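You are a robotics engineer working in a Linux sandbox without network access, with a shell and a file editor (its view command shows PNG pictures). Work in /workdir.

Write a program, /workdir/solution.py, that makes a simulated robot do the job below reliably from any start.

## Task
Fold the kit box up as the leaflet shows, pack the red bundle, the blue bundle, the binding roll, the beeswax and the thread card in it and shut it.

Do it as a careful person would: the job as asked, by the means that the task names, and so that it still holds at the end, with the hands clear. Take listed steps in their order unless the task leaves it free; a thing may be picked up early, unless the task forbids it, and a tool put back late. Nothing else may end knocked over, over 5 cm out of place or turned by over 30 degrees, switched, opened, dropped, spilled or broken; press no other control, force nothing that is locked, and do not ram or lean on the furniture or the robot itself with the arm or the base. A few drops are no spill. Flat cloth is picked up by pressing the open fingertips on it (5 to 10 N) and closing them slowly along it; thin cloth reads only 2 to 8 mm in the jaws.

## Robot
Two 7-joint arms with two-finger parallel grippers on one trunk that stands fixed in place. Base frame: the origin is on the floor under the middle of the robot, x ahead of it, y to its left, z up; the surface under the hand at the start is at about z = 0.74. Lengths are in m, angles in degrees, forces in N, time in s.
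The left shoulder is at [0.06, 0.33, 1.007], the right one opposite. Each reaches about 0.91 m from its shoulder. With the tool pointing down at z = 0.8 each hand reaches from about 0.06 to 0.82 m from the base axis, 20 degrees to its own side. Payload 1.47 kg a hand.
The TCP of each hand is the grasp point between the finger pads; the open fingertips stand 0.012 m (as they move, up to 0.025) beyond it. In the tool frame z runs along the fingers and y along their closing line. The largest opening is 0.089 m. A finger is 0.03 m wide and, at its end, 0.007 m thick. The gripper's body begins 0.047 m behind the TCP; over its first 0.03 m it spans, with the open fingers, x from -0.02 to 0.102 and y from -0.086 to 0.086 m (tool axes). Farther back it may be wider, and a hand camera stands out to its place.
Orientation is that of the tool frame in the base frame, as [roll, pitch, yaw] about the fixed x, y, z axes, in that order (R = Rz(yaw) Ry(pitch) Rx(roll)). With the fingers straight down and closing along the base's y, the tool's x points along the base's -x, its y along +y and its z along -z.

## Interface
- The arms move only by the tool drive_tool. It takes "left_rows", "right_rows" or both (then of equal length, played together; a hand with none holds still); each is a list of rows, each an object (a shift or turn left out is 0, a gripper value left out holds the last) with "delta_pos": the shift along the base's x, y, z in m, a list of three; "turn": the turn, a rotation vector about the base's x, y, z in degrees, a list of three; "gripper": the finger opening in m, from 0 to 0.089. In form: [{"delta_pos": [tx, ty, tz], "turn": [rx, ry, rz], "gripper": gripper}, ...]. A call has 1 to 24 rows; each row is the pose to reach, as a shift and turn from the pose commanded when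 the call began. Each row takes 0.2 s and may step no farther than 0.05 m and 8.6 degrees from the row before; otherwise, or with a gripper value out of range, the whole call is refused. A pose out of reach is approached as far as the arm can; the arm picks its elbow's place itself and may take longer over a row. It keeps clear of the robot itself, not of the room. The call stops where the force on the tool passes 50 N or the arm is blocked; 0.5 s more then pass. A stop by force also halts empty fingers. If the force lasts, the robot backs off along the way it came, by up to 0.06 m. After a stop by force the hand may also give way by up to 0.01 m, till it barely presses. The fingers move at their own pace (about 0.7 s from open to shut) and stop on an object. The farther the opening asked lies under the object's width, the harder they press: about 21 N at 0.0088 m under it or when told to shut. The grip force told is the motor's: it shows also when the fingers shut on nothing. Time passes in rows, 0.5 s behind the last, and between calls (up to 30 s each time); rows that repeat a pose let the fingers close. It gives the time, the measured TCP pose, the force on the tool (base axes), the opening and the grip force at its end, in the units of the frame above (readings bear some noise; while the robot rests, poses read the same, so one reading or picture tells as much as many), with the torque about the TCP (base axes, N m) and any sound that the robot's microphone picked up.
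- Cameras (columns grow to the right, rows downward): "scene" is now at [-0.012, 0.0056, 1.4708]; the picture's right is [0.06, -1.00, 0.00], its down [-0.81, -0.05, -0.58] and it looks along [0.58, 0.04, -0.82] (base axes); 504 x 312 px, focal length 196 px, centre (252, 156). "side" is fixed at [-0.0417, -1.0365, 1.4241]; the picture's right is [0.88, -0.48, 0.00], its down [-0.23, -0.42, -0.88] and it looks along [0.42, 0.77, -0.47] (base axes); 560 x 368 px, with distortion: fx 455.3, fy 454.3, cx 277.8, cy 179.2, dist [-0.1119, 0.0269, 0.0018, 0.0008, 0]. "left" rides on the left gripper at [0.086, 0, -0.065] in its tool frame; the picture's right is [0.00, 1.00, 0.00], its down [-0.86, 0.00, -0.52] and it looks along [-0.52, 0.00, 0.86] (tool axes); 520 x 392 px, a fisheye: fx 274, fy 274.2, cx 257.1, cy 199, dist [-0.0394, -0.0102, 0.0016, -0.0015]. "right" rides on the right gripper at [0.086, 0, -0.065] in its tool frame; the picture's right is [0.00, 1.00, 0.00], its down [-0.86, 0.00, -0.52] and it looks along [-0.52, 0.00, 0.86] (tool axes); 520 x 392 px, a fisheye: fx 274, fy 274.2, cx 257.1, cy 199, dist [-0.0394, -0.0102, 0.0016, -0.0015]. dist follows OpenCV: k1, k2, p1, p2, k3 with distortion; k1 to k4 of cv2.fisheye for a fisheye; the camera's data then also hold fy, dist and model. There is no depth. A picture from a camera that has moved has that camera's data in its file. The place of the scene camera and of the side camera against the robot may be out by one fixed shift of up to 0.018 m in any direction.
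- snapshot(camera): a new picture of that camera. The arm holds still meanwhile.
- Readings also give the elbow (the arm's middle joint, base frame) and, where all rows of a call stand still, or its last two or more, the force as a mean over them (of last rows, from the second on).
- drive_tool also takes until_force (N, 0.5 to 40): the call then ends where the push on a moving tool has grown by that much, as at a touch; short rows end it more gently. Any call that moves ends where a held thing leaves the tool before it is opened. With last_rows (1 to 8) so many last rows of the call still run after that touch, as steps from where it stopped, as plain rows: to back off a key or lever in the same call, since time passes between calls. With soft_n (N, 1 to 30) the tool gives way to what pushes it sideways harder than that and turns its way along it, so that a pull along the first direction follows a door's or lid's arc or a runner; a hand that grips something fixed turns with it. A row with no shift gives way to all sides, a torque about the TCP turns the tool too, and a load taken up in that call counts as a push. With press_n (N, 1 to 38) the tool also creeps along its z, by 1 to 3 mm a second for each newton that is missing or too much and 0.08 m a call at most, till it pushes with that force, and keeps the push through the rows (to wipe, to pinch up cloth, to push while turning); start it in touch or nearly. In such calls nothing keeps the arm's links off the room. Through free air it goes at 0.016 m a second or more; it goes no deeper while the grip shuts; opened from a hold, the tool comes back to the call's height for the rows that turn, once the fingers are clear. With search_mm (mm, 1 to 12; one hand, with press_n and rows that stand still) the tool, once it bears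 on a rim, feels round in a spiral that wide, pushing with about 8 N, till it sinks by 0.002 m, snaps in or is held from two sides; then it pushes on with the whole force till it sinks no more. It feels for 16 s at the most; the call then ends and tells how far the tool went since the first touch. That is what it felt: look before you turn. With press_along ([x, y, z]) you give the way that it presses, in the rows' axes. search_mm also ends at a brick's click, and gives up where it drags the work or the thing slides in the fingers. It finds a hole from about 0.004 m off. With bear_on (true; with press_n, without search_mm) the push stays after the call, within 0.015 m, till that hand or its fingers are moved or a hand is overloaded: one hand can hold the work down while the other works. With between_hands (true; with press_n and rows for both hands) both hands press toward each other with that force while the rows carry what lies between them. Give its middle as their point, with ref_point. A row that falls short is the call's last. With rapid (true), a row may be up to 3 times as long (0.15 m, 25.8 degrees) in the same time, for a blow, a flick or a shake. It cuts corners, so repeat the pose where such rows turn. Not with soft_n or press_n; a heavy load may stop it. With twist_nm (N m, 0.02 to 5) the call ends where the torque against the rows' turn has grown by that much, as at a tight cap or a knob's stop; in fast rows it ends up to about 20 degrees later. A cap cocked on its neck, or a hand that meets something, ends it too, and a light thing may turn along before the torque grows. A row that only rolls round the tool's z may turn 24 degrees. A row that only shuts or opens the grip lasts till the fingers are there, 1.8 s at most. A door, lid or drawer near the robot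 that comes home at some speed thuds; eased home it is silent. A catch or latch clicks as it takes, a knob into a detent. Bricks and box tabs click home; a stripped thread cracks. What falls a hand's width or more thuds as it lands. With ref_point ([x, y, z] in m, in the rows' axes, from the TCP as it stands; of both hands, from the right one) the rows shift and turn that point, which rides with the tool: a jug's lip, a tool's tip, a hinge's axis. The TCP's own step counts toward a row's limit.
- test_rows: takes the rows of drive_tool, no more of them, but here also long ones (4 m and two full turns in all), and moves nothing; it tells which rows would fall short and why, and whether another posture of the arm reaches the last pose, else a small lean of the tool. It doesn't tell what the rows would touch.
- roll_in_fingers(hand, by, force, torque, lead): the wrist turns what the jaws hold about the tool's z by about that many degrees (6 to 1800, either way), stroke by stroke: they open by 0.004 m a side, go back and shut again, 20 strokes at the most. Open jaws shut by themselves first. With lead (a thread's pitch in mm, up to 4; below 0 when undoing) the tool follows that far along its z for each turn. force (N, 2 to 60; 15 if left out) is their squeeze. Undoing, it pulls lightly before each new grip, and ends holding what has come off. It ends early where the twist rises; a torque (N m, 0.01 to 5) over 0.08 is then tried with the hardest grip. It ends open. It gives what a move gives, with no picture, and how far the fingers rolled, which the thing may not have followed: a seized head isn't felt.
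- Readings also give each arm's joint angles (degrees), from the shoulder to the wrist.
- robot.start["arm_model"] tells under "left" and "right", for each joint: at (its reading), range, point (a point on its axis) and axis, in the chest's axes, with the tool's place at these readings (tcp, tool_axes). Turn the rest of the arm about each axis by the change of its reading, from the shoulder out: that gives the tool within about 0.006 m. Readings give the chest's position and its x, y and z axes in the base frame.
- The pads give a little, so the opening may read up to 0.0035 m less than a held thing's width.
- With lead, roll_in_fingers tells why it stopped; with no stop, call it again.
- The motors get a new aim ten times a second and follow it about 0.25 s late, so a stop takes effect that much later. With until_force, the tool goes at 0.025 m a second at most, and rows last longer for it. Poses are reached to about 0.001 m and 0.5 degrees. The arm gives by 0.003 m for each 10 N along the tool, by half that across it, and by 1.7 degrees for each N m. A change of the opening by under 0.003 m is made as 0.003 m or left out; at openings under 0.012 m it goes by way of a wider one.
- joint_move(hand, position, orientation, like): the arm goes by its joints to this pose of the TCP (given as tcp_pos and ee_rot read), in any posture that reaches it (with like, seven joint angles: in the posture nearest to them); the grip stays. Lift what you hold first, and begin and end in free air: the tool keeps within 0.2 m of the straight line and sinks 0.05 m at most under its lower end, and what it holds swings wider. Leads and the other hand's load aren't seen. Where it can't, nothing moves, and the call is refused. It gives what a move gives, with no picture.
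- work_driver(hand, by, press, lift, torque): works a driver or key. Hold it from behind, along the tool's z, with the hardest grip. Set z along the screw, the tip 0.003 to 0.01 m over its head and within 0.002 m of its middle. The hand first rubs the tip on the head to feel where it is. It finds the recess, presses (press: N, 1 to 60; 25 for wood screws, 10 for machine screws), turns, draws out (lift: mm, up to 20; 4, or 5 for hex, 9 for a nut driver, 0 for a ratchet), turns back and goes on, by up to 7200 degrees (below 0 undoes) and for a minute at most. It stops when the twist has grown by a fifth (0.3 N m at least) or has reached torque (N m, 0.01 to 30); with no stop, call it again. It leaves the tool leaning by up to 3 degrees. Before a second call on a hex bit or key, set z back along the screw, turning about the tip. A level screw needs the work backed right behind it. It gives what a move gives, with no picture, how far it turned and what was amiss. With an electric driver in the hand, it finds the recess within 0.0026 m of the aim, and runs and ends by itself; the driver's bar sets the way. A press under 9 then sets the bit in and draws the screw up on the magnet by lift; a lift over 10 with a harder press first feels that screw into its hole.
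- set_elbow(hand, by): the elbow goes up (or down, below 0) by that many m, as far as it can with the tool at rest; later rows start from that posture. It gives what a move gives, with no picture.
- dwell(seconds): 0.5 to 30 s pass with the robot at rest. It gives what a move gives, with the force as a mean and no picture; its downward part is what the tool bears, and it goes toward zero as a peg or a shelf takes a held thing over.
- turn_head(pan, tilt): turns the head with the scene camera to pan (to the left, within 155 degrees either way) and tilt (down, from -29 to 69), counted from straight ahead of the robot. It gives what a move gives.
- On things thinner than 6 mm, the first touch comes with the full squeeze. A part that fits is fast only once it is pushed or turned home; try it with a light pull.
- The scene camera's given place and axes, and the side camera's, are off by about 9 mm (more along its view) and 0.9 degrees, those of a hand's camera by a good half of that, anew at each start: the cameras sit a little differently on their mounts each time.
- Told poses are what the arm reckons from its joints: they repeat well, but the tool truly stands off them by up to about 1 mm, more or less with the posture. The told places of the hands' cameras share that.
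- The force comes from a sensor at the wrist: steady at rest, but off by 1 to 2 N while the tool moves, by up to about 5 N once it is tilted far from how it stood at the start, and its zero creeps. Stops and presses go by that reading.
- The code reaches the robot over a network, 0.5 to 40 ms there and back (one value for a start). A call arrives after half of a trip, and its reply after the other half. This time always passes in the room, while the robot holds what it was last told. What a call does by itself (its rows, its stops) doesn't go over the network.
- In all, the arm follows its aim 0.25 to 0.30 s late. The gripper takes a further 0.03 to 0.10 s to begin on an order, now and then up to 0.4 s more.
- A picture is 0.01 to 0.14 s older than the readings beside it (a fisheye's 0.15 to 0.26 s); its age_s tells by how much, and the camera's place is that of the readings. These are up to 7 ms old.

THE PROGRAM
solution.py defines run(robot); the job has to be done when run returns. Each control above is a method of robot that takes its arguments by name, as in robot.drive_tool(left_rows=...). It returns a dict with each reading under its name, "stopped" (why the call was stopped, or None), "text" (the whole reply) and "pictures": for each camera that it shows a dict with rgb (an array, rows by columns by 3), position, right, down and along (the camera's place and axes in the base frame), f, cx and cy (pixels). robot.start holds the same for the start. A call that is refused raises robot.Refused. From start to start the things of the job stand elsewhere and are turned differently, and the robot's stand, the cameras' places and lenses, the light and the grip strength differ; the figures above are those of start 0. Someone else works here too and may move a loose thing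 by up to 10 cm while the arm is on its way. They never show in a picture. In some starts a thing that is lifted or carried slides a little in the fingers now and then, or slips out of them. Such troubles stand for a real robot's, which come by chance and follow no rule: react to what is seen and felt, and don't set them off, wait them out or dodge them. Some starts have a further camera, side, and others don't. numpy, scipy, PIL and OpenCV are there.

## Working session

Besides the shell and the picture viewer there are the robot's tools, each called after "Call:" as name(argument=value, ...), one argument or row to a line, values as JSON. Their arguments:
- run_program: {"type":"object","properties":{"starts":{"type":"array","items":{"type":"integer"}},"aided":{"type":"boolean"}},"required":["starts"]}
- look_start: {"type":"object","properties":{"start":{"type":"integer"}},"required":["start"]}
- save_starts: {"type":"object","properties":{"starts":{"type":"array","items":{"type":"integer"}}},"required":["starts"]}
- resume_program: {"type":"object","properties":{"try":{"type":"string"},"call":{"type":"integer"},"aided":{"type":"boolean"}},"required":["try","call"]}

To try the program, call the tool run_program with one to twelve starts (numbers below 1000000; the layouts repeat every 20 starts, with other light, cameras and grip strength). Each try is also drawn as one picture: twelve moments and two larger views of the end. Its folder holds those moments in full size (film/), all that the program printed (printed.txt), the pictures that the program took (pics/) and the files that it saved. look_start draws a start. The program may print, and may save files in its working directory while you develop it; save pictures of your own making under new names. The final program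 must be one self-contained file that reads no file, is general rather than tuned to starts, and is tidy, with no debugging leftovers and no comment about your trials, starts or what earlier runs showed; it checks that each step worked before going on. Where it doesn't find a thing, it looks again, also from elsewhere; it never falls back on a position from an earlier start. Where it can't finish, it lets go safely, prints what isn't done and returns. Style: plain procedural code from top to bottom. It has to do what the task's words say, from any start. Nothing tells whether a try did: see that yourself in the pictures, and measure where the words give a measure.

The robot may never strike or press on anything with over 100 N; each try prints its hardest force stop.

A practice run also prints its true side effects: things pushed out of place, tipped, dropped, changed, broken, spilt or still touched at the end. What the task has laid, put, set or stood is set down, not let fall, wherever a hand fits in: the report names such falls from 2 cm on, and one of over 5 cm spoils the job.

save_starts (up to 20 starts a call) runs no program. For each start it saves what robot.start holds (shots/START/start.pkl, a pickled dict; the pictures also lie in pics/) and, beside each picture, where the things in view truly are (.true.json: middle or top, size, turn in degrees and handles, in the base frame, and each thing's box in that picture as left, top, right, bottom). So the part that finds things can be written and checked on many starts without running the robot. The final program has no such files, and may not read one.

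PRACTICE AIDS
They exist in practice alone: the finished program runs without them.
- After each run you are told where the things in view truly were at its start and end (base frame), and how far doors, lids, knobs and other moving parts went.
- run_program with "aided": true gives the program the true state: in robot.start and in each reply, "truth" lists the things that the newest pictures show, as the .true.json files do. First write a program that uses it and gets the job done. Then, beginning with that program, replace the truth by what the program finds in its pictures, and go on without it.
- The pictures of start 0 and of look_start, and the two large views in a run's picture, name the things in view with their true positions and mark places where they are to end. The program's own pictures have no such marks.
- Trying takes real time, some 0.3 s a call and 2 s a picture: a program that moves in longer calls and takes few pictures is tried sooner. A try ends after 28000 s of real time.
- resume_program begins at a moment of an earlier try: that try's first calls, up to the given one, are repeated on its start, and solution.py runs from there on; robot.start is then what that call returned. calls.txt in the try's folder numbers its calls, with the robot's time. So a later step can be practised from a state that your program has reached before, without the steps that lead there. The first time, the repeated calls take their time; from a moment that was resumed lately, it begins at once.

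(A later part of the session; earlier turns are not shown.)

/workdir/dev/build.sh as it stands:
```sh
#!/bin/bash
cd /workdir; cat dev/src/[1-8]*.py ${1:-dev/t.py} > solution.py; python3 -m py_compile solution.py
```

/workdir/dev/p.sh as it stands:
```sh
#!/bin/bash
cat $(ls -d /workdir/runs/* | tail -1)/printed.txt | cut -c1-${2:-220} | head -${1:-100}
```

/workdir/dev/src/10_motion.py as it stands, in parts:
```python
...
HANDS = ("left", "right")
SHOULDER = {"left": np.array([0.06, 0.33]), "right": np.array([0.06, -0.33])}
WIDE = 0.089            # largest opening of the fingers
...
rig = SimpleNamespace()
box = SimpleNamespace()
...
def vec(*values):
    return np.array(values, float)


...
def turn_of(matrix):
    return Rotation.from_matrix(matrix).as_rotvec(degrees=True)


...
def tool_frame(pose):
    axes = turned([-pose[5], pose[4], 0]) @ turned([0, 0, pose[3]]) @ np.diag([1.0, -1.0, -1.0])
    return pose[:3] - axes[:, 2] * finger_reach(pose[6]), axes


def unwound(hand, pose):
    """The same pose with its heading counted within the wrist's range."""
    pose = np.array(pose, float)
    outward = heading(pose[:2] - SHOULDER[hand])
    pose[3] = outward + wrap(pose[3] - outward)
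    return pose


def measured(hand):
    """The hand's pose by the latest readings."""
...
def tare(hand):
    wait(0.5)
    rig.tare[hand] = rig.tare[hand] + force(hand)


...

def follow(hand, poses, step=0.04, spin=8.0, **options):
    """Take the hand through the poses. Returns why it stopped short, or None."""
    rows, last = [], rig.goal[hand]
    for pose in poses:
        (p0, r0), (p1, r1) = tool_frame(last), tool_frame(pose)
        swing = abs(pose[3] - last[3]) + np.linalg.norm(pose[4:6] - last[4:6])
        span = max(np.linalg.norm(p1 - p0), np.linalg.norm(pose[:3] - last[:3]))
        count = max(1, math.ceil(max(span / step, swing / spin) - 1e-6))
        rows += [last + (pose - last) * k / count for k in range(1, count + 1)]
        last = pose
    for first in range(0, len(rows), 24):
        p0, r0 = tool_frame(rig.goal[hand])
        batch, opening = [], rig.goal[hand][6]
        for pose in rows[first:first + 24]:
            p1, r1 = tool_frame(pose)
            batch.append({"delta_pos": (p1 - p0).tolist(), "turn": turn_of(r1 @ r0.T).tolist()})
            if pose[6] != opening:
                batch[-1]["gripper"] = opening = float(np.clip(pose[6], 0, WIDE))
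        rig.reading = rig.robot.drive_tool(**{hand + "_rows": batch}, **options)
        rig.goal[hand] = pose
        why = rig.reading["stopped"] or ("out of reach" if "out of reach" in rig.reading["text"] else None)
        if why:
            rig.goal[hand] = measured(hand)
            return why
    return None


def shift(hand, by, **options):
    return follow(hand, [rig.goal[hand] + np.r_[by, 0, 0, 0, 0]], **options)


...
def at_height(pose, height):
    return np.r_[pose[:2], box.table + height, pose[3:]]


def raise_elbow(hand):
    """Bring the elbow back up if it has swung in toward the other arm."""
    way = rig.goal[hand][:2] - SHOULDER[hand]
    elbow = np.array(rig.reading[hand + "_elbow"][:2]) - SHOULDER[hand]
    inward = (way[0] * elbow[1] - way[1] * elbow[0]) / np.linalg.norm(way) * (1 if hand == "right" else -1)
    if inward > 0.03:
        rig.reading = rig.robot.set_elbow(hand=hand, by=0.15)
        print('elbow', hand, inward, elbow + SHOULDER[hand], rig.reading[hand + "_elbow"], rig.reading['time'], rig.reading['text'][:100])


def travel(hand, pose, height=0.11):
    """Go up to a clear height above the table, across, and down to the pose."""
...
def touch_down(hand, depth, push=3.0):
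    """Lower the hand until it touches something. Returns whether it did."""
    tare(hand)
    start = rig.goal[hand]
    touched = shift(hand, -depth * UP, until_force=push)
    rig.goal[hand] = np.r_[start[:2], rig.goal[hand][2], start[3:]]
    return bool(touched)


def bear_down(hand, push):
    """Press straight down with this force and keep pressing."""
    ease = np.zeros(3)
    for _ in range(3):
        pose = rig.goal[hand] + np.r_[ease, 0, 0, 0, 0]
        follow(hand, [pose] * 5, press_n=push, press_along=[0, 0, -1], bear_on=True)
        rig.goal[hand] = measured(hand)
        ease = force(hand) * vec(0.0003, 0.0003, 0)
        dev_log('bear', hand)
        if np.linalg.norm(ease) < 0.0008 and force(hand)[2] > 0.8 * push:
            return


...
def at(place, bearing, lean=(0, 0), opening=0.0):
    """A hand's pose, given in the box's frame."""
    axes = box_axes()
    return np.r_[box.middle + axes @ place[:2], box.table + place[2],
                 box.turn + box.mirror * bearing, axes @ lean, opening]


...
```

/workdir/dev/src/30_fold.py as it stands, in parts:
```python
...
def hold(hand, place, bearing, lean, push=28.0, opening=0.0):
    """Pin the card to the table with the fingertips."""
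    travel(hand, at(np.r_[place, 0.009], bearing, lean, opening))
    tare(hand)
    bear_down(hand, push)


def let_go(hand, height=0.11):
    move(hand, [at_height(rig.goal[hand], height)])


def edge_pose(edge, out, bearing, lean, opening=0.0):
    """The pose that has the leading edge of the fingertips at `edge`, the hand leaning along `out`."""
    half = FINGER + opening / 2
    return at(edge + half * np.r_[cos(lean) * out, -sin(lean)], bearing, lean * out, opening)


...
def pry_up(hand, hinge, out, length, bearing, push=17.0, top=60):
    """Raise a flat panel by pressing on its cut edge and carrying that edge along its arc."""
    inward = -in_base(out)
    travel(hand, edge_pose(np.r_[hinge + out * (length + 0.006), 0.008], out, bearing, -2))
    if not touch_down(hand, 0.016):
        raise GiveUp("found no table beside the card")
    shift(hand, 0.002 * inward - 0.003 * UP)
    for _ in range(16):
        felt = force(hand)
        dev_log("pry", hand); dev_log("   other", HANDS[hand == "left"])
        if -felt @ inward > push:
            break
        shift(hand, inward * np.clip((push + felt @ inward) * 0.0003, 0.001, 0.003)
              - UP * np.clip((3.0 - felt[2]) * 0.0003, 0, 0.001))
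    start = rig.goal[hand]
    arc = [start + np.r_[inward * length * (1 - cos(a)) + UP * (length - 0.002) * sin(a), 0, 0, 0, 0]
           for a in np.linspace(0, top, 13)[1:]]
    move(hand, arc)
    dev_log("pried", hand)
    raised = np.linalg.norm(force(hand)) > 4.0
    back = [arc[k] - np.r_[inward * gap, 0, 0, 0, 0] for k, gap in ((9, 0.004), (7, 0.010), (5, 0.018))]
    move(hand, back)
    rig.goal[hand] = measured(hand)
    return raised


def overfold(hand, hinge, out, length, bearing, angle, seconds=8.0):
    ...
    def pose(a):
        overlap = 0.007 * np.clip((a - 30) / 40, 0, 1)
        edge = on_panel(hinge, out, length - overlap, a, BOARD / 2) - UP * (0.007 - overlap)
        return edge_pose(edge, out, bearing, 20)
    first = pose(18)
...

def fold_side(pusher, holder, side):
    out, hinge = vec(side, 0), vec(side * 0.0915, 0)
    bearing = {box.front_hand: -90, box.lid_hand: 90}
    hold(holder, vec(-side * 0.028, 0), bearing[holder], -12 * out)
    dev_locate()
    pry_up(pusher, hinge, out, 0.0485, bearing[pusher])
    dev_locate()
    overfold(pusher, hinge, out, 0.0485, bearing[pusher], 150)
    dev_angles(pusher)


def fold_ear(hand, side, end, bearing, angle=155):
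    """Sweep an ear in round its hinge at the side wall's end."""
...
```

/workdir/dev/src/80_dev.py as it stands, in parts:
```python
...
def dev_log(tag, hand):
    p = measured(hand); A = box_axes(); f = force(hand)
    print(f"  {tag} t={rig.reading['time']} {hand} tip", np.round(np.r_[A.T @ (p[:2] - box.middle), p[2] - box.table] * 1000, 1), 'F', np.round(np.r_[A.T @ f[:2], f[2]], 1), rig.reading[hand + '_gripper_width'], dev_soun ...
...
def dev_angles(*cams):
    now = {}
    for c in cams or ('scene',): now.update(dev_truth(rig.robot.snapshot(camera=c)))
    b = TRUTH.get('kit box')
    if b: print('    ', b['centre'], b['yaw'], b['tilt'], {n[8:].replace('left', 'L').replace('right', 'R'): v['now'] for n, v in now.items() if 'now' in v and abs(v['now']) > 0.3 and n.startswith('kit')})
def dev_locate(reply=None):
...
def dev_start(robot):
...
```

Call:
run_program(
  starts=[9],
  aided=true,
)

```text
start 9: the program crashed; ended at 74 s after 54 calls; force stops 0; side effects: kit box is still touched; picture: runs/014_start9/film.png
truly, at the start (base frame, m): kit box middle [0.427, 0.109, 0.741], turned -178.0 degrees; red bundle middle [0.385, 0.39, 0.749], turned 115.0 degrees; kit box inside top [0.427, 0.107, 0.743], turned -178.0 degrees; blue bundle middle [0.536, 0.391, 0.749], turned -58.0 degrees; binding roll middle [0.49, -0.332, 0.75], turned 164.0 degrees; beeswax middle [0.638, -0.173, 0.749], turned -67.0 degrees; thread card middle [0.71, -0.168, 0.748], turned -169.0 degrees; kit box left lid wing middle [0.541, -0.127, 0.741], turned to 0.0 degrees (shut 90.0, open 0.0); kit box lid flap middle [0.439, -0.238, 0.741], turned to 0.0 degrees (shut 90.0, open 0.0); kit box lid middle [0.436, -0.127, 0.741], turned to 0.0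 degrees (shut 90.0, open 0.0); kit box inner wall middle [0.421, 0.284, 0.741], turned to 0.0 degrees (shut 90.0, open 0.0); kit box wall top middle [0.422, 0.257, 0.741], turned to -0.0 degrees (shut 90.0, open 0.0); kit box front wall middle [0.423, 0.229, 0.741], turned to -0.0 degrees (shut 90.0, open 0.0); kit box left front ear middle [0.539, 0.235, 0.741], turned to -0.0 degrees (shut 90.0, open 0.0); kit box right lid wing middle [0.33, -0.134, 0.741], turned to 0.0 degrees (shut 90.0, open 0.0); kit box left back ear middle [0.547, -0.008, 0.741], turned to 0.0 degrees (shut 90.0, open 0.0)
truly, at the end (base frame, m): kit box middle [0.425, 0.109, 0.741], turned -178.0 degrees; red bundle middle [0.385, 0.39, 0.749], turned 115.0 degrees; kit box inside top [0.425, 0.107, 0.743], turned -178.0 degrees; blue bundle middle [0.536, 0.391, 0.749], turned -58.0 degrees; binding roll middle [0.49, -0.332, 0.75], turned 164.0 degrees; beeswax middle [0.638, -0.173, 0.749], turned -67.0 degrees; thread card middle [0.71, -0.168, 0.748], turned -169.0 degrees; kit box left side middle [0.519, 0.113, 0.765], turned to 82.1 degrees (shut 90.0, open 0.0); kit box front wall middle [0.419, 0.23, 0.742], turned to 0.0 degrees (shut 90.0, open 0.0); kit box back wall middle [0.43, -0.012, 0.742], turned to 0.0 degrees (shut 90.0, open 0.0); kit box left front ear middle [0.514, 0.235, 0.765], turned to -0.6 degrees (shut 90.0, open 0.0); kit box left back ear middle [0.525, -0.007, 0.765], turned to -0.7 degrees (shut 90.0, open 0.0); kit box right side middle [0.309, 0.104, 0.742], turned to 0.0 degrees (shut 90.0, open 0.0); kit box wall top middle [0.418, 0.257, 0.742], turned to -0.0 degrees (shut 90.0, open 0.0); kit box inner wall middle [0.417, 0.284, 0.742], turned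 to -0.0 degrees (shut 90.0, open 0.0); kit box right back ear middle [0.314, -0.016, 0.742], turned to 0.0 degrees (shut 90.0, open 0.0)
truly, parts that move: kit box left lid wing turns from 90 (shut) to 0 (open) degrees: 0 at the start, 0 to 0 on the way, 0 at the end; kit box lid flap turns from 90 (shut) to 0 (open) degrees: 0 at the start, 0 to 0 on the way, 0 at the end; kit box lid turns from 90 (shut) to 0 (open) degrees: 0 at the start, 0 to 0 on the way, 0 at the end; kit box inner wall turns from 90 (shut) to 0 (open) degrees: 0 at the start, 0 to 0 on the way, -0 at the end; kit box wall top turns from 90 (shut) to 0 (open) degrees: -0 at the start, -0 to -0 on the way, -0 at the end; kit box front wall turns from 90 (shut) to 0 (open) degrees: -0 at the start, -0 to 0.1 on the way, 0 at the end; kit box left front ear turns from 90 (shut) to 0 (open) degrees: -0 at the start, -9.8 to -0 on the way, -0.6 at the end; kit box right lid wing turns from 90 (shut) to 0 (open) degrees: 0 at the start, 0 to 0 on the way, 0 at the end
1.3] 0.0 
     other t=29.9 right tip [-29.9   0.3   2.3] F [-2.3 -3.1 28.9] 0.0 
  pry t=30.7 left tip [142.1   1.1   0.4] F [12.5 -0.4  1.5] 0.0 
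     other t=30.7 right tip [-31.5   0.9   2.4] F [-5.4 -4.3 29.6] 0.0 
  pry t=31.4 left tip [141.9   1.1   0.4] F [13.3 -0.3  2.3] 0.0 
     other t=31.4 right tip [-31.5   0.9   2.3] F [-4.9 -4.1 28.3] 0.0 
  pry t=32.1 left tip [141.7   1.1   0.4] F [15.  -0.5  1.7] 0.0 
     other t=32.1 right tip [-31.5   0.9   2.3] F [-5.2 -4.  28.5] 0.0 
  pry t=32.9 left tip [141.6   1.2   0.2] F [16.1 -0.4  2.7] 0.0 
     other t=32.9 right tip [-31.5   1.    2.3] F [-5.3 -4.1 28.4] 0.0 
  pry t=33.6 left tip [141.5   1.2   0.2] F [16.  -0.3  2.6] 0.0 
     other t=33.6 right tip [-31.6   1.    2.3] F [-5.2 -4.  28.6] 0.0 
  pry t=34.3 left tip [141.2   1.3   0.2] F [17.7 -0.4  2. ] 0.0 
     other t=34.3 right tip [-31.9   1.1   2.3] F [-5.5 -4.3 28.6] 0.0 
  pried t=37.2 left tip [113.    2.3  42.1] F [10.2  2.8  9. ] 0.0 
  overfolded t=54.1 left tip [65.9  0.4 25.9] F [3.1 1.1 7.5] 0.0 
     [0.424, 0.112, 0.741] -178.0 0 {'L side': 139.2, 'L back ear': -9.8, 'L front ear': -9.8}
     [0.424, 0.112, 0.741] -178.0 0 {'L side': 82.3, 'L back ear': -0.7, 'L front ear': -0.6}
  bear t=69.6 left tip [28.2 -1.   2.6] F [-6.6  4.3 19.6] 0.0 
  bear t=71.1 left tip [28.3 -0.9  2.6] F [-6.3  3.7 28.1] 0.0 
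  bear t=72.7 left tip [28.3 -0.9  2.6] F [-3.6  2.1 28.3] 0.0 
Traceback (most recent call last):
  File "solution.py", line 357, in run
    fold_side(K, F, -1)
    ~~~~~~~~~^^^^^^^^^^
  File "solution.py", line 288, in fold_side
    pry_up(pusher, hinge, out, 0.0485, bearing[pusher])
    ~~~~~~^^^^^^^^^^^^^^^^^^^^^^^^^^^^^^^^^^^^^^^^^^^^^
  File "solution.py", line 241, in pry_up
    travel(hand, edge_pose(np.r_[hinge + out * (length + 0.006), 0.008], out, bearing, -2))
    ~~~~~~^^^^^^^^^^^^^^^^^^^^^^^^^^^^^^^^^^^^^^^^^^^^^^^^^^^^^^^^^^^^^^^^^^^^^^^^^^^^^^^^^
  File "solution.py", line 163, in travel
    move(hand, way + [at_height(pose, max(height, pose[2] - box.table))])
    ~~~~^^^^^^^^^^^^^^^^^^^^^^^^^^^^^^^^^^^^^^^^^^^^^^^^^^^^^^^^^^^^^^^^^
  File "solution.py", line 142, in move
    raise GiveUp(f"the {hand} hand stopped short ({why})")
<run_path>.GiveUp: the right hand stopped short (out of reach)
```

```bash
cd /workdir && dev/p.sh 45
```

```text
elbow right 0.06599570053434915 [ 0.088 -0.186] [0.115, -0.2041, 1.271] 11.1 time: 11.1
left_tcp_pos: [0.4687, 0.3306, 0.9853]
left_ee_rot: [-180.0, 0.0, -88.2]
left_force: [0.1
  bear t=15.5 right tip [-27.8   2.1   2.2] F [-4.5 -5.3 17.5] 0.0 
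  bear t=17.0 right tip [-27.7   2.2   2.2] F [-4.9 -6.1 27.2] 0.0 
  bear t=18.6 right tip [-27.7   2.2   2.3] F [-1.9 -3.  27.3] 0.0 
elbow left 0.06673004876865157 [0.182  0.2079] [0.1879, 0.2261, 1.2549] 21.5 time: 21.5
left_tcp_pos: [0.5808, 0.1164, 0.8746]
left_ee_rot: [-177.9, -0.2, -88.1]
left_force: [0.
  pry t=25.6 left tip [153.   -0.1   0.1] F [ 1.8 -0.6  3.3] 0.0 
     other t=25.6 right tip [-29.8   0.3   2.3] F [-2.  -3.2 28.3] 0.0 
  pry t=26.3 left tip [149.9  -0.   -0.1] F [1.3 0.4 4.1] 0.0 
     other t=26.3 right tip [-29.8   0.3   2.3] F [-2.1 -3.1 28.5] 0.0 
  pry t=27.0 left tip [147.5  -0.1  -0. ] F [1.9 0.6 4. ] 0.0 
     other t=27.0 right tip [-29.8   0.3   2.3] F [-2.2 -3.2 28.4] 0.0 
  pry t=27.8 left tip [145.4   0.2  -0. ] F [ 4.7 -0.7  2.6] 0.0 
     other t=27.8 right tip [-29.8   0.3   2.3] F [-2.1 -3.1 28.3] 0.0 
  pry t=28.5 left tip [145.1   0.2  -0. ] F [ 8.2 -0.3  2. ] 0.0 
     other t=28.5 right tip [-29.8   0.3   2.3] F [-2.1 -3.2 28.5] 0.0 
  pry t=29.2 left tip [144.5   0.1   0.1] F [12.5 -0.9 -0.2] 0.0 
     other t=29.2 right tip [-29.8   0.3   2.3] F [-2.6 -3.3 28.6] 0.0 
  pry t=29.9 left tip [144.4   0.2   0.1] F [12.6 -0.8  1.3] 0.0 
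     other t=29.9 right tip [-29.9   0.3   2.3] F [-2.3 -3.1 28.9] 0.0 
  pry t=30.7 left tip [142.1   1.1   0.4] F [12.5 -0.4  1.5] 0.0 
     other t=30.7 right tip [-31.5   0.9   2.4] F [-5.4 -4.3 29.6] 0.0 
  pry t=31.4 left tip [141.9   1.1   0.4] F [13.3 -0.3  2.3] 0.0 
     other t=31.4 right tip [-31.5   0.9   2.3] F [-4.9 -4.1 28.3] 0.0 
  pry t=32.1 left tip [141.7   1.1   0.4] F [15.  -0.5  1.7] 0.0 
     other t=32.1 right tip [-31.5   0.9   2.3] F [-5.2 -4.  28.5] 0.0 
  pry t=32.9 left tip [141.6   1.2   0.2] F [16.1 -0.4  2.7] 0.0 
     other t=32.9 right tip [-31.5   1.    2.3] F [-5.3 -4.1 28.4] 0.0 
  pry t=33.6 left tip [141.5   1.2   0.2] F [16.  -0.3  2.6] 0.0 
     other t=33.6 right tip [-31.6   1.    2.3] F [-5.2 -4.  28.6] 0.0 
  pry t=34.3 left tip [141.2   1.3   0.2] F [17.7 -0.4  2. ] 0.0 
     other t=34.3 right tip [-31.9   1.1   2.3] F [-5.5 -4.3 28.6] 0.0 
  pried t=37.2 left tip [113.    2.3  42.1] F [10.2  2.8  9. ] 0.0 
  overfolded t=54.1 left tip [65.9  0.4 25.9] F [3.1 1.1 7.5] 0.0 
     [0.424, 0.112, 0.741] -178.0 0 {'L side': 139.2, 'L back ear': -9.8, 'L front ear': -9.8}
     [0.424, 0.112, 0.741] -178.0 0 {'L side': 82.3, 'L back ear': -0.7, 'L front ear': -0.6}
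  bear t=69.6 left tip [28.2 -1.   2.6] F [-6.6  4.3 19.6] 0.0 
  bear t=71.1 left tip [28.3 -0.9  2.6] F [-6.3  3.7 28.1] 0.0 
  bear t=72.7 left tip [28.3 -0.9  2.6] F [-3.6  2.1 28.3] 0.0 
Traceback (most recent call last):
```

View /workdir/runs/014_start9/film.png

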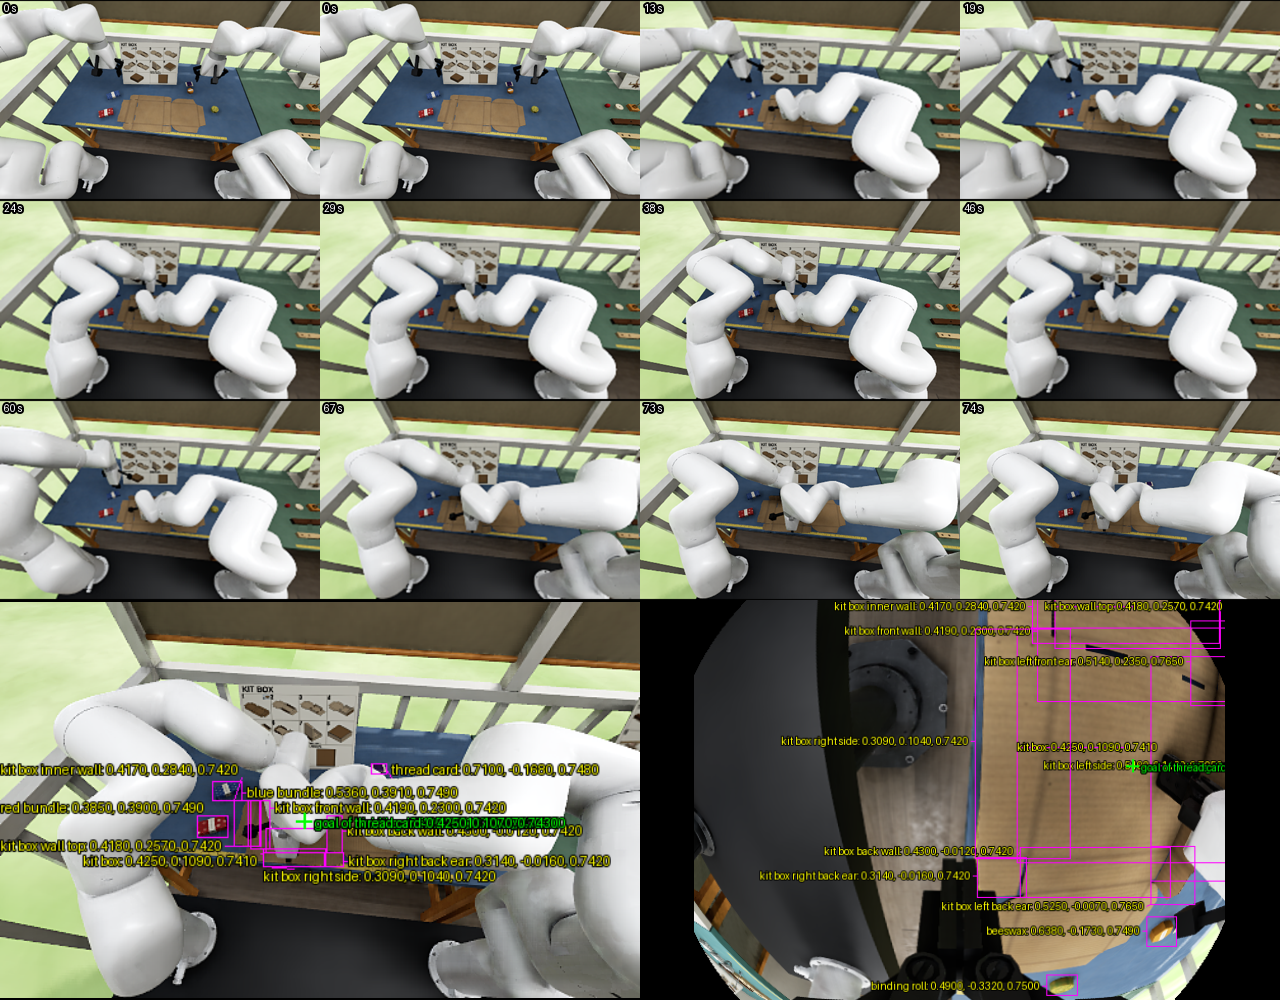

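```bash
cd /workdir && tail -5 runs/014_start9/calls.txt
cat > dev/t.py <<'EOF'
def test(hand, pose):
    p0, r0 = tool_frame(rig.goal[hand]); p1, r1 = tool_frame(unwound(hand, pose))
    r = rig.robot.test_rows(**{hand + '_rows': [dict(delta_pos=(p1-p0).tolist(), turn=turn_of(r1@r0.T).tolist())]})
    print(np.round(pose,3), r['text'][:600])
def run(robot):
    print(robot.start['text'])
    dev_start(robot)
    F, K = box.front_hand, box.lid_hand
    for z in (0.11, 0.008):
        for u in (-0.16,-0.153,-0.12):
            test(K, at(vec(u, 0, z), 90, (2,0)))
EOF
dev/build.sh
```

```text
50 69.6 s drive_tool
51 71.1 s drive_tool
52 72.7 s drive_tool
53 72.7 s snapshot
54 73.8 s drive_tool
```

Call:
resume_program(
  try="014_start9",
  call=54,
  aided=true,
)

```text
start 9: the program ran to its end; ended at 74 s after 7 calls; force stops 0; side effects: kit box is still touched; picture: runs/015_start9/film.png
truly, at the start (base frame, m): kit box middle [0.427, 0.109, 0.741], turned -178.0 degrees; red bundle middle [0.385, 0.39, 0.749], turned 115.0 degrees; kit box inside top [0.427, 0.107, 0.743], turned -178.0 degrees; blue bundle middle [0.536, 0.391, 0.749], turned -58.0 degrees; binding roll middle [0.49, -0.332, 0.75], turned 164.0 degrees; beeswax middle [0.638, -0.173, 0.749], turned -67.0 degrees; thread card middle [0.71, -0.168, 0.748], turned -169.0 degrees; kit box left lid wing middle [0.541, -0.127, 0.741], turned to 0.0 degrees (shut 90.0, open 0.0); kit box lid flap middle [0.439, -0.238, 0.741], turned to 0.0 degrees (shut 90.0, open 0.0); kit box lid middle [0.436, -0.127, 0.741], turned to 0.0 degrees (shut 90.0, open 0.0); kit box inner wall middle [0.421, 0.284, 0.741], turned to 0.0 degrees (shut 90.0, open 0.0); kit box wall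 top middle [0.422, 0.257, 0.741], turned to -0.0 degrees (shut 90.0, open 0.0); kit box front wall middle [0.423, 0.229, 0.741], turned to -0.0 degrees (shut 90.0, open 0.0); kit box left front ear middle [0.539, 0.235, 0.741], turned to -0.0 degrees (shut 90.0, open 0.0); kit box right lid wing middle [0.33, -0.134, 0.741], turned to 0.0 degrees (shut 90.0, open 0.0); kit box left back ear middle [0.547, -0.008, 0.741], turned to 0.0 degrees (shut 90.0, open 0.0)
truly, at the end (base frame, m): kit box middle [0.425, 0.109, 0.741], turned -178.0 degrees; red bundle middle [0.385, 0.39, 0.749], turned 115.0 degrees; kit box inside top [0.425, 0.107, 0.743], turned -178.0 degrees; blue bundle middle [0.536, 0.391, 0.749], turned -58.0 degrees; binding roll middle [0.49, -0.332, 0.75], turned 164.0 degrees; beeswax middle [0.638, -0.173, 0.749], turned -67.0 degrees; thread card middle [0.71, -0.168, 0.748], turned -169.0 degrees; kit box left side middle [0.519, 0.113, 0.765], turned to 82.1 degrees (shut 90.0, open 0.0); kit box front wall middle [0.419, 0.23, 0.742], turned to 0.0 degrees (shut 90.0, open 0.0); kit box back wall middle [0.43, -0.012, 0.742], turned to 0.0 degrees (shut 90.0, open 0.0); kit box left front ear middle [0.514, 0.235, 0.765], turned to -0.6 degrees (shut 90.0, open 0.0); kit box left back ear middle [0.525, -0.007, 0.765], turned to -0.7 degrees (shut 90.0, open 0.0); kit box right side middle [0.309, 0.104, 0.742], turned to 0.0 degrees (shut 90.0, open 0.0); kit box wall top middle [0.418, 0.257, 0.742], turned to -0.0 degrees (shut 90.0, open 0.0); kit box inner wall middle [0.417, 0.284, 0.742], turned to -0.0 degrees (shut 90.0, open 0.0); kit box right back ear middle [0.314, -0.016, 0.742], turned to 0.0 degrees (shut 90.0, open 0.0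)
truly, parts that move: kit box left lid wing turns from 90 (shut) to 0 (open) degrees: 0 at the start, 0 to 0 on the way, 0 at the end; kit box lid flap turns from 90 (shut) to 0 (open) degrees: 0 at the start, 0 to 0 on the way, 0 at the end; kit box lid turns from 90 (shut) to 0 (open) degrees: 0 at the start, 0 to 0 on the way, 0 at the end; kit box inner wall turns from 90 (shut) to 0 (open) degrees: 0 at the start, 0 to 0 on the way, -0 at the end; kit box wall top turns from 90 (shut) to 0 (open) degrees: -0 at the start, -0 to -0 on the way, -0 at the end; kit box front wall turns from 90 (shut) to 0 (open) degrees: -0 at the start, -0 to 0.1 on the way, 0 at the end; kit box left front ear turns from 90 (shut) to 0 (open) degrees: -0 at the start, -9.8 to -0 on the way, -0.6 at the end; kit box right lid wing turns from 90 (shut) to 0 (open) degrees: 0 at the start, 0 to 0 on the way, 0 at the end
time: 73.8
left_tcp_pos: [0.4573, 0.1125, 0.7668]
left_ee_rot: [168.5, -0.2, -87.7]
left_force: [-4.0, 1.2, 27.5]
left_still pressing with: 28
left_torque: [0.22, 0.1, -0.02]
left_gripper_width: 0.0
left_grip_force: 21.6
left_joint angles: [42.9, 23.5, -16.8, 122.0, 17.2, 46.8, -73.9]
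left_elbow: [0.1899, 0.2298, 1.2559]
right_tcp_pos: [0.2713, 0.0944, 0.8762]
right_ee_rot: [-178.9, 0.1, 92.2]
right_force: [0.1, 0.3, -0.1]
right_torque: [-0.05, 0.01, 0.0]
right_gripper_width: 0.0
right_grip_force: 22.8
right_joint angles: [-83.4, -9.5, 145.6, 123.1, 8.2, 50.0, -35.0]
right_elbow: [0.0788, -0.2359, 1.2891]
right hand out of reach, approached as far as the arm can: row 2 (row 2: the arm would meet the other arm; short by 0.009 m and 0.0 degrees)
right joints allow a turn about the tool's z of: [220.0, -140.0]
chest position: [-0.0004, -0.0, 1.007]
chest axes: [[1.0, 0.0, 0.0005], [0.0, 1.0, 0.0001], [-0.0005, -0.0001, 1.0]]
head pan, tilt: [6.0, 54.2]
[ 0.265  0.102  0.85  92.5    1.998  0.087  0.   ] right hand would fall short: row 1 (row 1: the arm would meet the other arm; short by 0.009 m and 1.0 degrees; no clear posture reaches the last pose from here; it does with the tool turned by [10.0, 11.0, 0.0] degrees about the base axes)
[ 0.272  0.102  0.85  92.5    1.998  0.087  0.   ] right hand would fall short: row 1 (row 1: the arm would meet the other arm; short by 0.008 m and 1.0 degrees; no clear posture reaches the last pose from here; it does with the tool turned by [10.0, 11.0, 0.0] degrees about the base axes)
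[ 0.305  0.104  0.85  92.5    1.998  0.087  0.   ] right hand would fall short: row 1 (row 1: the arm would meet the other arm; short by 0.036 m and 1.0 degrees; no clear posture reaches the last pose from here; it does with the tool turned by [10.0, 11.0, 0.0] degrees about the base axes)
[ 0.265  0.102  0.748 92.5    1.998  0.087  0.   ] every row is in reach
[ 0.272  0.102  0.748 92.5    1.998  0.087  0.   ] every row is in reach
[ 0.305  0.104  0.748 92.5    1.998  0.087  0.   ] every row is in reach
```

```bash
cd /workdir
python3 - <<'EOF'
p='/workdir/dev/src/30_fold.py'
s=open(p).read()
s=s.replace('''    hold(holder, vec(-side * 0.028, 0), bearing[holder], -12 * out)
''','''    own = 1 if holder == box.front_hand else -1
    hold(holder, vec(-side * 0.028, own * 0.012), bearing[holder], vec(-14 * side, 16 * own))
''')
s=s.replace('dev_log("pry", hand); dev_log("   other", HANDS[hand == "left"])','pass')
s=s.replace('    start = rig.goal[hand]\n    arc','    dev_log("preload", hand)\n    start = rig.goal[hand]\n    arc')
s=s.replace("bearing[pusher], 150)","bearing[pusher], 160)")
open(p,'w').write(s)
p='/workdir/dev/src/10_motion.py'
s=open(p).read()
s=s.replace("""        print('elbow', hand, inward, elbow + SHOULDER[hand], rig.reading[hand + "_elbow"], rig.reading['time'], rig.reading['text'][:100])\n""","")
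s=s.replace("""        dev_log('bear', hand)\n""","")
s=s.replace("""        if why:
            rig.goal[hand] = measured(hand)
""","""        if why:
            dev_why(why)
            rig.goal[hand] = measured(hand)
""")
open(p,'w').write(s)
EOF
cat >> dev/src/80_dev.py <<'EOF'
def dev_why(why):
    if 'as much as was asked' not in why:
        print('   !!', rig.reading['time'], why[:100], [l for l in rig.reading['text'].split('\n') if 'out of reach' in l])
EOF
cat > dev/t.py <<'EOF'
def run(robot):
    dev_start(robot)
    F, K = box.front_hand, box.lid_hand
    travel(F, at(vec(0.05, 0.22, 0.22), -90))
    travel(K, at(vec(-0.05, -0.2, 0.22), 90))
    fold_side(F, K, 1)
    travel(F, at(vec(0.1, 0.2, 0.12), -90))
    let_go(K); travel(K, at(vec(-0.16, -0.1, 0.12), 90))
    fold_side(K, F, -1)
    travel(K, at(vec(-0.1, -0.2, 0.12), 90))
    let_go(F); travel(F, at(vec(0, 0.2, 0.12), -90))
    hold(K, vec(0, -0.05), 90, (0, -20), 15, 0.07); dev_locate()
    for s in (1, -1): fold_ear(F, s, 1, -90)
    dev_angles(F)
    travel(F, at(vec(0, 0.2, 0.12), -90))
    let_go(K); travel(K, at(vec(0, -0.2, 0.12), 90))
    hold(F, vec(0, 0.05), -90, (0, 20), 15, 0.07); dev_locate()
    for s in (1, -1): fold_ear(K, s, -1, 90)
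    travel(K, at(vec(0, -0.25, 0.2), 90)); let_go(F); travel(F, at(vec(0, 0.25, 0.2), -90)); 
    dev_angles(F, K, 'scene', 'side')
EOF
dev/build.sh
```

```text
(no output)
```

Call:
run_program(
  starts=[9],
  aided=true,
)

```text
start 9: the program crashed; ended at 77 s after 59 calls; force stops 0; side effects: kit box is still touched; picture: runs/016_start9/film.png
truly, at the start (base frame, m): kit box middle [0.427, 0.109, 0.741], turned -178.0 degrees; red bundle middle [0.385, 0.39, 0.749], turned 115.0 degrees; kit box inside top [0.427, 0.107, 0.743], turned -178.0 degrees; blue bundle middle [0.536, 0.391, 0.749], turned -58.0 degrees; binding roll middle [0.49, -0.332, 0.75], turned 164.0 degrees; beeswax middle [0.638, -0.173, 0.749], turned -67.0 degrees; thread card middle [0.71, -0.168, 0.748], turned -169.0 degrees; kit box left lid wing middle [0.541, -0.127, 0.741], turned to 0.0 degrees (shut 90.0, open 0.0); kit box lid flap middle [0.439, -0.238, 0.741], turned to 0.0 degrees (shut 90.0, open 0.0); kit box lid middle [0.436, -0.127, 0.741], turned to 0.0 degrees (shut 90.0, open 0.0); kit box inner wall middle [0.421, 0.284, 0.741], turned to 0.0 degrees (shut 90.0, open 0.0); kit box wall top middle [0.422, 0.257, 0.741], turned to -0.0 degrees (shut 90.0, open 0.0); kit box front wall middle [0.423, 0.229, 0.741], turned to -0.0 degrees (shut 90.0, open 0.0); kit box left front ear middle [0.539, 0.235, 0.741], turned to -0.0 degrees (shut 90.0, open 0.0); kit box right lid wing middle [0.33, -0.134, 0.741], turned to 0.0 degrees (shut 90.0, open 0.0); kit box left back ear middle [0.547, -0.008, 0.741], turned to 0.0 degrees (shut 90.0, open 0.0)
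truly, at the end (base frame, m): kit box middle [0.423, 0.108, 0.741], turned -177.0 degrees; red bundle middle [0.385, 0.39, 0.749], turned 115.0 degrees; kit box inside top [0.423, 0.107, 0.743], turned -177.0 degrees; blue bundle middle [0.536, 0.391, 0.749], turned -58.0 degrees; binding roll middle [0.49, -0.332, 0.75], turned 164.0 degrees; beeswax middle [0.638, -0.173, 0.749], turned -67.0 degrees; thread card middle [0.71, -0.168, 0.748], turned -169.0 degrees; kit box right side middle [0.308, 0.102, 0.742], turned to 0.0 degrees (shut 90.0, open 0.0); kit box left side middle [0.516, 0.114, 0.766], turned to 86.6 degrees (shut 90.0, open 0.0); kit box front wall middle [0.416, 0.229, 0.742], turned to 0.0 degrees (shut 90.0, open 0.0); kit box left front ear middle [0.515, 0.235, 0.765], turned to -12.7 degrees (shut 90.0, open 0.0); kit box right back ear middle [0.315, -0.018, 0.742], turned to 0.1 degrees (shut 90.0, open 0.0); kit box right front ear middle [0.301, 0.224, 0.742], turned to 0.0 degrees (shut 90.0, open 0.0); kit box wall top middle [0.415, 0.256, 0.742], turned to -0.0 degrees (shut 90.0, open 0.0); kit box back wall middle [0.43, -0.012, 0.741], turned to 0.0 degrees (shut 90.0, open 0.0); kit box left back ear middle [0.529, -0.006, 0.765], turned to -12.7 degrees (shut 90.0, open 0.0)
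truly, parts that move: kit box left lid wing turns from 90 (shut) to 0 (open) degrees: 0 at the start, 0 to 0 on the way, 0 at the end; kit box lid flap turns from 90 (shut) to 0 (open) degrees: 0 at the start, 0 to 0 on the way, 0 at the end; kit box lid turns from 90 (shut) to 0 (open) degrees: 0 at the start, 0 to 0 on the way, 0 at the end; kit box inner wall turns from 90 (shut) to 0 (open) degrees: 0 at the start, 0 to 0 on the way, -0 at the end; kit box wall top turns from 90 (shut) to 0 (open) degrees: -0 at the start, -0 to -0 on the way, -0 at the end; kit box front wall turns from 90 (shut) to 0 (open) degrees: -0 at the start, -0 to 0.1 on the way, 0 at the end; kit box left front ear turns from 90 (shut) to 0 (open) degrees: -0 at the start, -27.9 to -0 on the way, -12.7 at the end; kit box right lid wing turns from 90 (shut) to 0 (open) degrees: 0 at the start, 0 to 0 on the way, 0 at the end
  preload t=33.6 left tip [140.7   1.2   0.1] F [17.7 -0.2  1.9] 0.0 
  pried t=36.5 left tip [112.7   2.   41.8] F [10.1  2.8  8.1] 0.0 
  overfolded t=53.4 left tip [63.2 -0.3 22.1] F [ 2.3  1.3 12.6] 0.0 
     [0.423, 0.111, 0.741] -177.0 0 {'L side': 146.7, 'L back ear': -27.9, 'L front ear': -27.9}
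     [0.423, 0.111, 0.741] -177.0 0 {'L side': 86.7, 'L back ear': -12.7, 'L front ear': -12.7}
Traceback (most recent call last):
  File "solution.py", line 361, in run
    fold_side(K, F, -1)
    ~~~~~~~~~^^^^^^^^^^
  File "solution.py", line 289, in fold_side
    pry_up(pusher, hinge, out, 0.0485, bearing[pusher])
    ~~~~~~^^^^^^^^^^^^^^^^^^^^^^^^^^^^^^^^^^^^^^^^^^^^^
  File "solution.py", line 242, in pry_up
    raise GiveUp("found no table beside the card")
<run_path>.GiveUp: found no table beside the card
```

```bash
cd /workdir && python3 - <<'EOF'
p='/workdir/dev/src/10_motion.py'
s=open(p).read()
old=s[s.index('def follow('):s.index('def shift(')]
new='''def play(ways, **options):
    """Play a list of poses for one hand or both, one a row. Returns why it stopped short, or None."""
    for first in range(0, max(map(len, ways.values())), 24):
        rows = {}
        for hand, way in ways.items():
            p0, r0 = tool_frame(rig.goal[hand])
            rows[hand + "_rows"] = batch = []
            for pose in way[first:first + 24]:
                p1, r1 = tool_frame(pose)
                batch.append({"delta_pos": (p1 - p0).tolist(), "turn": turn_of(r1 @ r0.T).tolist()})
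                if pose[6] != rig.goal[hand][6]:
                    batch[-1]["gripper"] = float(np.clip(pose[6], 0, WIDE))
                rig.goal[hand] = pose
        rig.reading = rig.robot.drive_tool(**rows, **options)
        why = rig.reading["stopped"] or ("out of reach" if "out of reach" in rig.reading["text"] else None)
        if why or "press_n" in options:
            for hand in ways:
                rig.goal[hand] = measured(hand)
        if why:
            dev_why(why)
            return why
    return None


def follow(hand, poses, step=0.04, spin=8.0, **options):
    """Take the hand through the poses. Returns why it stopped short, or None."""
    way, last = [], rig.goal[hand]
    for pose in poses:
        swing = abs(pose[3] - last[3]) + np.linalg.norm(pose[4:6] - last[4:6])
        span = max(np.linalg.norm(tool_frame(pose)[0] - tool_frame(last)[0]), np.linalg.norm(pose[:3] - last[:3]))
        count = max(1, math.ceil(max(span / step, swing / spin) - 1e-6))
        way += [last + (pose - last) * k / count for k in range(1, count)] + [pose]
        last = pose
    return play({hand: way}, **options)


'''
s=s.replace(old,new)
s=s.replace("""bear_on=True)
        rig.goal[hand] = measured(hand)
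""","""bear_on=True)
""")
open(p,'w').write(s)
p='/workdir/dev/src/30_fold.py'
s=open(p).read()
s=s.replace('''def fold_side(''','''def own_side(hand):
    """+1 for the hand on the front wall's side of the box, -1 for the other."""
    return 1 if hand == box.front_hand else -1


def drag_blank(middle, turn):
    """Slide the flat blank to a new place with the fingertips of both hands."""
    spots = {box.front_hand: vec(0, 0.17, 0.009), box.lid_hand: vec(0, -0.26, 0.009)}
    for hand, spot in spots.items():
        travel(hand, at(spot, -90 * own_side(hand), opening=0.06))
        tare(hand)
    play({hand: [rig.goal[hand]] * 6 for hand in spots}, press_n=10)
    for hand in spots: dev_log("drag", hand)
    start, now = np.r_[box.middle, box.turn], np.r_[middle, turn]
    count = math.ceil((np.linalg.norm(middle - box.middle) + 0.005 * abs(turn - box.turn)) / 0.006) + 1
    ways = {hand: [] for hand in spots}
    for place in np.linspace(start, now, count + 1)[1:]:
        box.middle, box.turn = place[:2], place[2]
        for hand, spot in spots.items():
            ways[hand].append(at_height(at(spot, -90 * own_side(hand), opening=0.06), rig.goal[hand][2] - box.table))
    play(ways, press_n=10)
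    for hand in spots: dev_log("dragged", hand)
    play({hand: [at_height(rig.goal[hand], height) for height in (0.02, 0.05, 0.08, 0.11)] for hand in spots})


def fold_side(''')
s=s.replace("""    own = 1 if holder == box.front_hand else -1\n""","""    own = own_side(holder)\n""")
s=s.replace("return edge_pose(edge, out, bearing, 20)","return edge_pose(edge, out, bearing, np.interp(a, (30, 110), (2, 20)))")
s=s.replace("bearing[pusher], 160)","bearing[pusher], 156)")
open(p,'w').write(s)
EOF
cat > dev/t.py <<'EOF'
def run(robot):
    dev_start(robot)
    F, K = box.front_hand, box.lid_hand
    drag_blank(vec(0.48, 0.06), -20); dev_locate(); dev_angles()
    drag_blank(vec(0.445, 0.10), 0); dev_locate(); dev_angles()
    fold_side(F, K, 1)
    travel(F, at(vec(0.1, 0.2, 0.12), -90))
    let_go(K); travel(K, at(vec(-0.16, -0.1, 0.12), 90))
    fold_side(K, F, -1)
    travel(K, at(vec(-0.1, -0.2, 0.12), 90))
    let_go(F); travel(F, at(vec(0, 0.2, 0.12), -90))
    hold(K, vec(0, -0.05), 90, (0, -20), 15, 0.07); dev_locate()
    for s in (1, -1): fold_ear(F, s, 1, -90)
    dev_angles(F)
    travel(F, at(vec(0, 0.2, 0.12), -90))
    let_go(K); travel(K, at(vec(0, -0.2, 0.12), 90))
    hold(F, vec(0, 0.05), -90, (0, 20), 15, 0.07); dev_locate()
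    for s in (1, -1): fold_ear(K, s, -1, 90)
    travel(K, at(vec(0, -0.25, 0.2), 90)); let_go(F); travel(F, at(vec(0, 0.25, 0.2), -90)); 
    dev_angles(F, K, 'scene', 'side')
EOF
dev/build.sh
```

```text
(no output)
```

Call:
run_program(
  starts=[9],
  aided=true,
)

```text
start 9: the program crashed; ended at 184 s after 131 calls; force stops 0; side effects: none; picture: runs/017_start9/film.png
truly, at the start (base frame, m): kit box middle [0.427, 0.109, 0.741], turned -178.0 degrees; red bundle middle [0.385, 0.39, 0.749], turned 115.0 degrees; kit box inside top [0.427, 0.107, 0.743], turned -178.0 degrees; blue bundle middle [0.536, 0.391, 0.749], turned -58.0 degrees; binding roll middle [0.49, -0.332, 0.75], turned 164.0 degrees; beeswax middle [0.638, -0.173, 0.749], turned -67.0 degrees; thread card middle [0.71, -0.168, 0.748], turned -169.0 degrees; kit box left lid wing middle [0.541, -0.127, 0.741], turned to 0.0 degrees (shut 90.0, open 0.0); kit box lid flap middle [0.439, -0.238, 0.741], turned to 0.0 degrees (shut 90.0, open 0.0); kit box lid middle [0.436, -0.127, 0.741], turned to 0.0 degrees (shut 90.0, open 0.0); kit box inner wall middle [0.421, 0.284, 0.741], turned to 0.0 degrees (shut 90.0, open 0.0); kit box wall top middle [0.422, 0.257, 0.741], turned to -0.0 degrees (shut 90.0, open 0.0); kit box front wall middle [0.423, 0.229, 0.741], turned to -0.0 degrees (shut 90.0, open 0.0); kit box left front ear middle [0.539, 0.235, 0.741], turned to -0.0 degrees (shut 90.0, open 0.0); kit box right lid wing middle [0.33, -0.134, 0.741], turned to 0.0 degrees (shut 90.0, open 0.0); kit box left back ear middle [0.547, -0.008, 0.741], turned to 0.0 degrees (shut 90.0, open 0.0)
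truly, at the end (base frame, m): kit box middle [0.45, 0.095, 0.742], turned 179.0 degrees; red bundle middle [0.385, 0.39, 0.749], turned 115.0 degrees; kit box inside top [0.45, 0.094, 0.743], turned 179.0 degrees; blue bundle middle [0.536, 0.391, 0.749], turned -58.0 degrees; binding roll middle [0.49, -0.332, 0.75], turned 164.0 degrees; beeswax middle [0.638, -0.173, 0.749], turned -67.0 degrees; thread card middle [0.71, -0.168, 0.748], turned -169.0 degrees; kit box back wall middle [0.447, -0.026, 0.741], turned to -0.0 degrees (shut 90.0, open 0.0); kit box left side middle [0.545, 0.093, 0.765], turned to 81.1 degrees (shut 90.0, open 0.0); kit box left back ear middle [0.545, -0.027, 0.765], turned to -5.2 degrees (shut 90.0, open 0.0); kit box inner wall middle [0.454, 0.27, 0.742], turned to 0.0 degrees (shut 90.0, open 0.0); kit box wall top middle [0.453, 0.243, 0.742], turned to -0.0 degrees (shut 90.0, open 0.0); kit box right side middle [0.334, 0.098, 0.742], turned to 0.1 degrees (shut 90.0, open 0.0); kit box right back ear middle [0.332, -0.022, 0.742], turned to 0.1 degrees (shut 90.0, open 0.0); kit box front wall middle [0.453, 0.216, 0.742], turned to 0.0 degrees (shut 90.0, open 0.0); kit box left front ear middle [0.518, 0.187, 0.77], turned to 89.6 degrees (shut 90.0, open 0.0)
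truly, parts that move: kit box left lid wing turns from 90 (shut) to 0 (open) degrees: 0 at the start, 0 to 0.1 on the way, 0.1 at the end; kit box lid flap turns from 90 (shut) to 0 (open) degrees: 0 at the start, 0 to 0 on the way, 0 at the end; kit box lid turns from 90 (shut) to 0 (open) degrees: 0 at the start, 0 to 0 on the way, -0 at the end; kit box inner wall turns from 90 (shut) to 0 (open) degrees: 0 at the start, 0 to 0.1 on the way, 0 at the end; kit box wall top turns from 90 (shut) to 0 (open) degrees: -0 at the start, -0 to -0 on the way, -0 at the end; kit box front wall turns from 90 (shut) to 0 (open) degrees: -0 at the start, -0 to 0.1 on the way, 0 at the end; kit box left front ear turns from 90 (shut) to 0 (open) degrees: -0 at the start, -17.6 to 153.5 on the way, 89.6 at the end; kit box right lid wing turns from 90 (shut) to 0 (open) degrees: 0 at the start, 0 to 0.1 on the way, 0 at the end
right tip [   0.1 -259.5    2.4] F [ 1.9  3.1 10.9] 0.06 
     [0.466, 0.069, 0.742] 166.0 0 {}
  drag t=30.6 left tip [  1.1 170.8   2.4] F [-2.5 -0.3  7.6] 0.06 
  drag t=30.6 right tip [   0.5 -259.8    2.4] F [-1.8 -2.   8.2] 0.06 
  dragged t=35.2 left tip [  5.5 168.1   2.1] F [ 3.8 -2.9  8.6] 0.0604 
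  dragged t=35.2 right tip [  -0.5 -260.1    2.6] F [-2.8 -1.2  7.8] 0.06 
     [0.452, 0.095, 0.742] 176.0 0 {}
  preload t=61.0 left tip [139.6   2.7   0.2] F [17.7  0.4  1.3] 0.0 
  pried t=64.0 left tip [112.5   3.   41.6] F [10.1  3.6  8.2] 0.0 
  overfolded t=80.3 left tip [64.8  0.1 23.8] F [2.4 0.7 9.2] 0.0 
     [0.447, 0.098, 0.741] 177.0 0 {'L side': 142.4, 'L back ear': -17.5, 'L front ear': -17.6}
     [0.447, 0.098, 0.741] 177.0 0 {'L side': 84.0, 'L back ear': -5.2, 'L front ear': -5.3}
  preload t=112.7 right tip [-140.5    1.8   -0. ] F [-17.4  -3.4  10.8] 0.0 
  pried t=115.6 right tip [-102.8    0.7   36.6] F [0.  0.2 0.2] 0.0 
  overfolded t=132.1 right tip [-61.2   0.2  17.4] F [0.  0.1 0.1] 0.0 
     [0.456, 0.094, 0.741] 178.0 0 {'L side': 83.9, 'L front ear': -5.3, 'L back ear': -5.2}
     [0.456, 0.094, 0.741] 178.0 0 {'L side': 83.9, 'L front ear': -5.3, 'L back ear': -5.2}
  ear t=162.0 left tip [63.5 64.2 11. ] F [0.2 1.3 0.2] 0.0 
     [0.45, 0.096, 0.741] 179.0 0 {'L front ear': 153.5, 'L side': 81.2, 'L back ear': -5.2}
  ear t=178.4 left tip [-63.9  65.1  11.5] F [ 0.3 -0.8 -1.1] 0.0 
     [0.45, 0.096, 0.741] 179.0 0 {'L side': 81.1, 'L back ear': -5.2, 'L front ear': 89.6}
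     [0.45, 0.096, 0.741] 179.0 0 {'L side': 81.1, 'L back ear': -5.2, 'L front ear': 89.6}
   !! 183.5 stopped in row 3 (right hand): the held thing left the tool; the commanded pose is now the measured  []
Traceback (most recent call last):
  File "solution.py", line 400, in run
    let_go(K); travel(K, at(vec(0, -0.2, 0.12), 90))
    ~~~~~~^^^
  File "solution.py", line 229, in let_go
    move(hand, [at_height(rig.goal[hand], height)])
    ~~~~^^^^^^^^^^^^^^^^^^^^^^^^^^^^^^^^^^^^^^^^^^^
  File "solution.py", line 151, in move
    raise GiveUp(f"the {hand} hand stopped short ({why})")
<run_path>.GiveUp: the right hand stopped short (stopped in row 3 (right hand): the held thing left the tool; the commanded pose is now the measured one)
```

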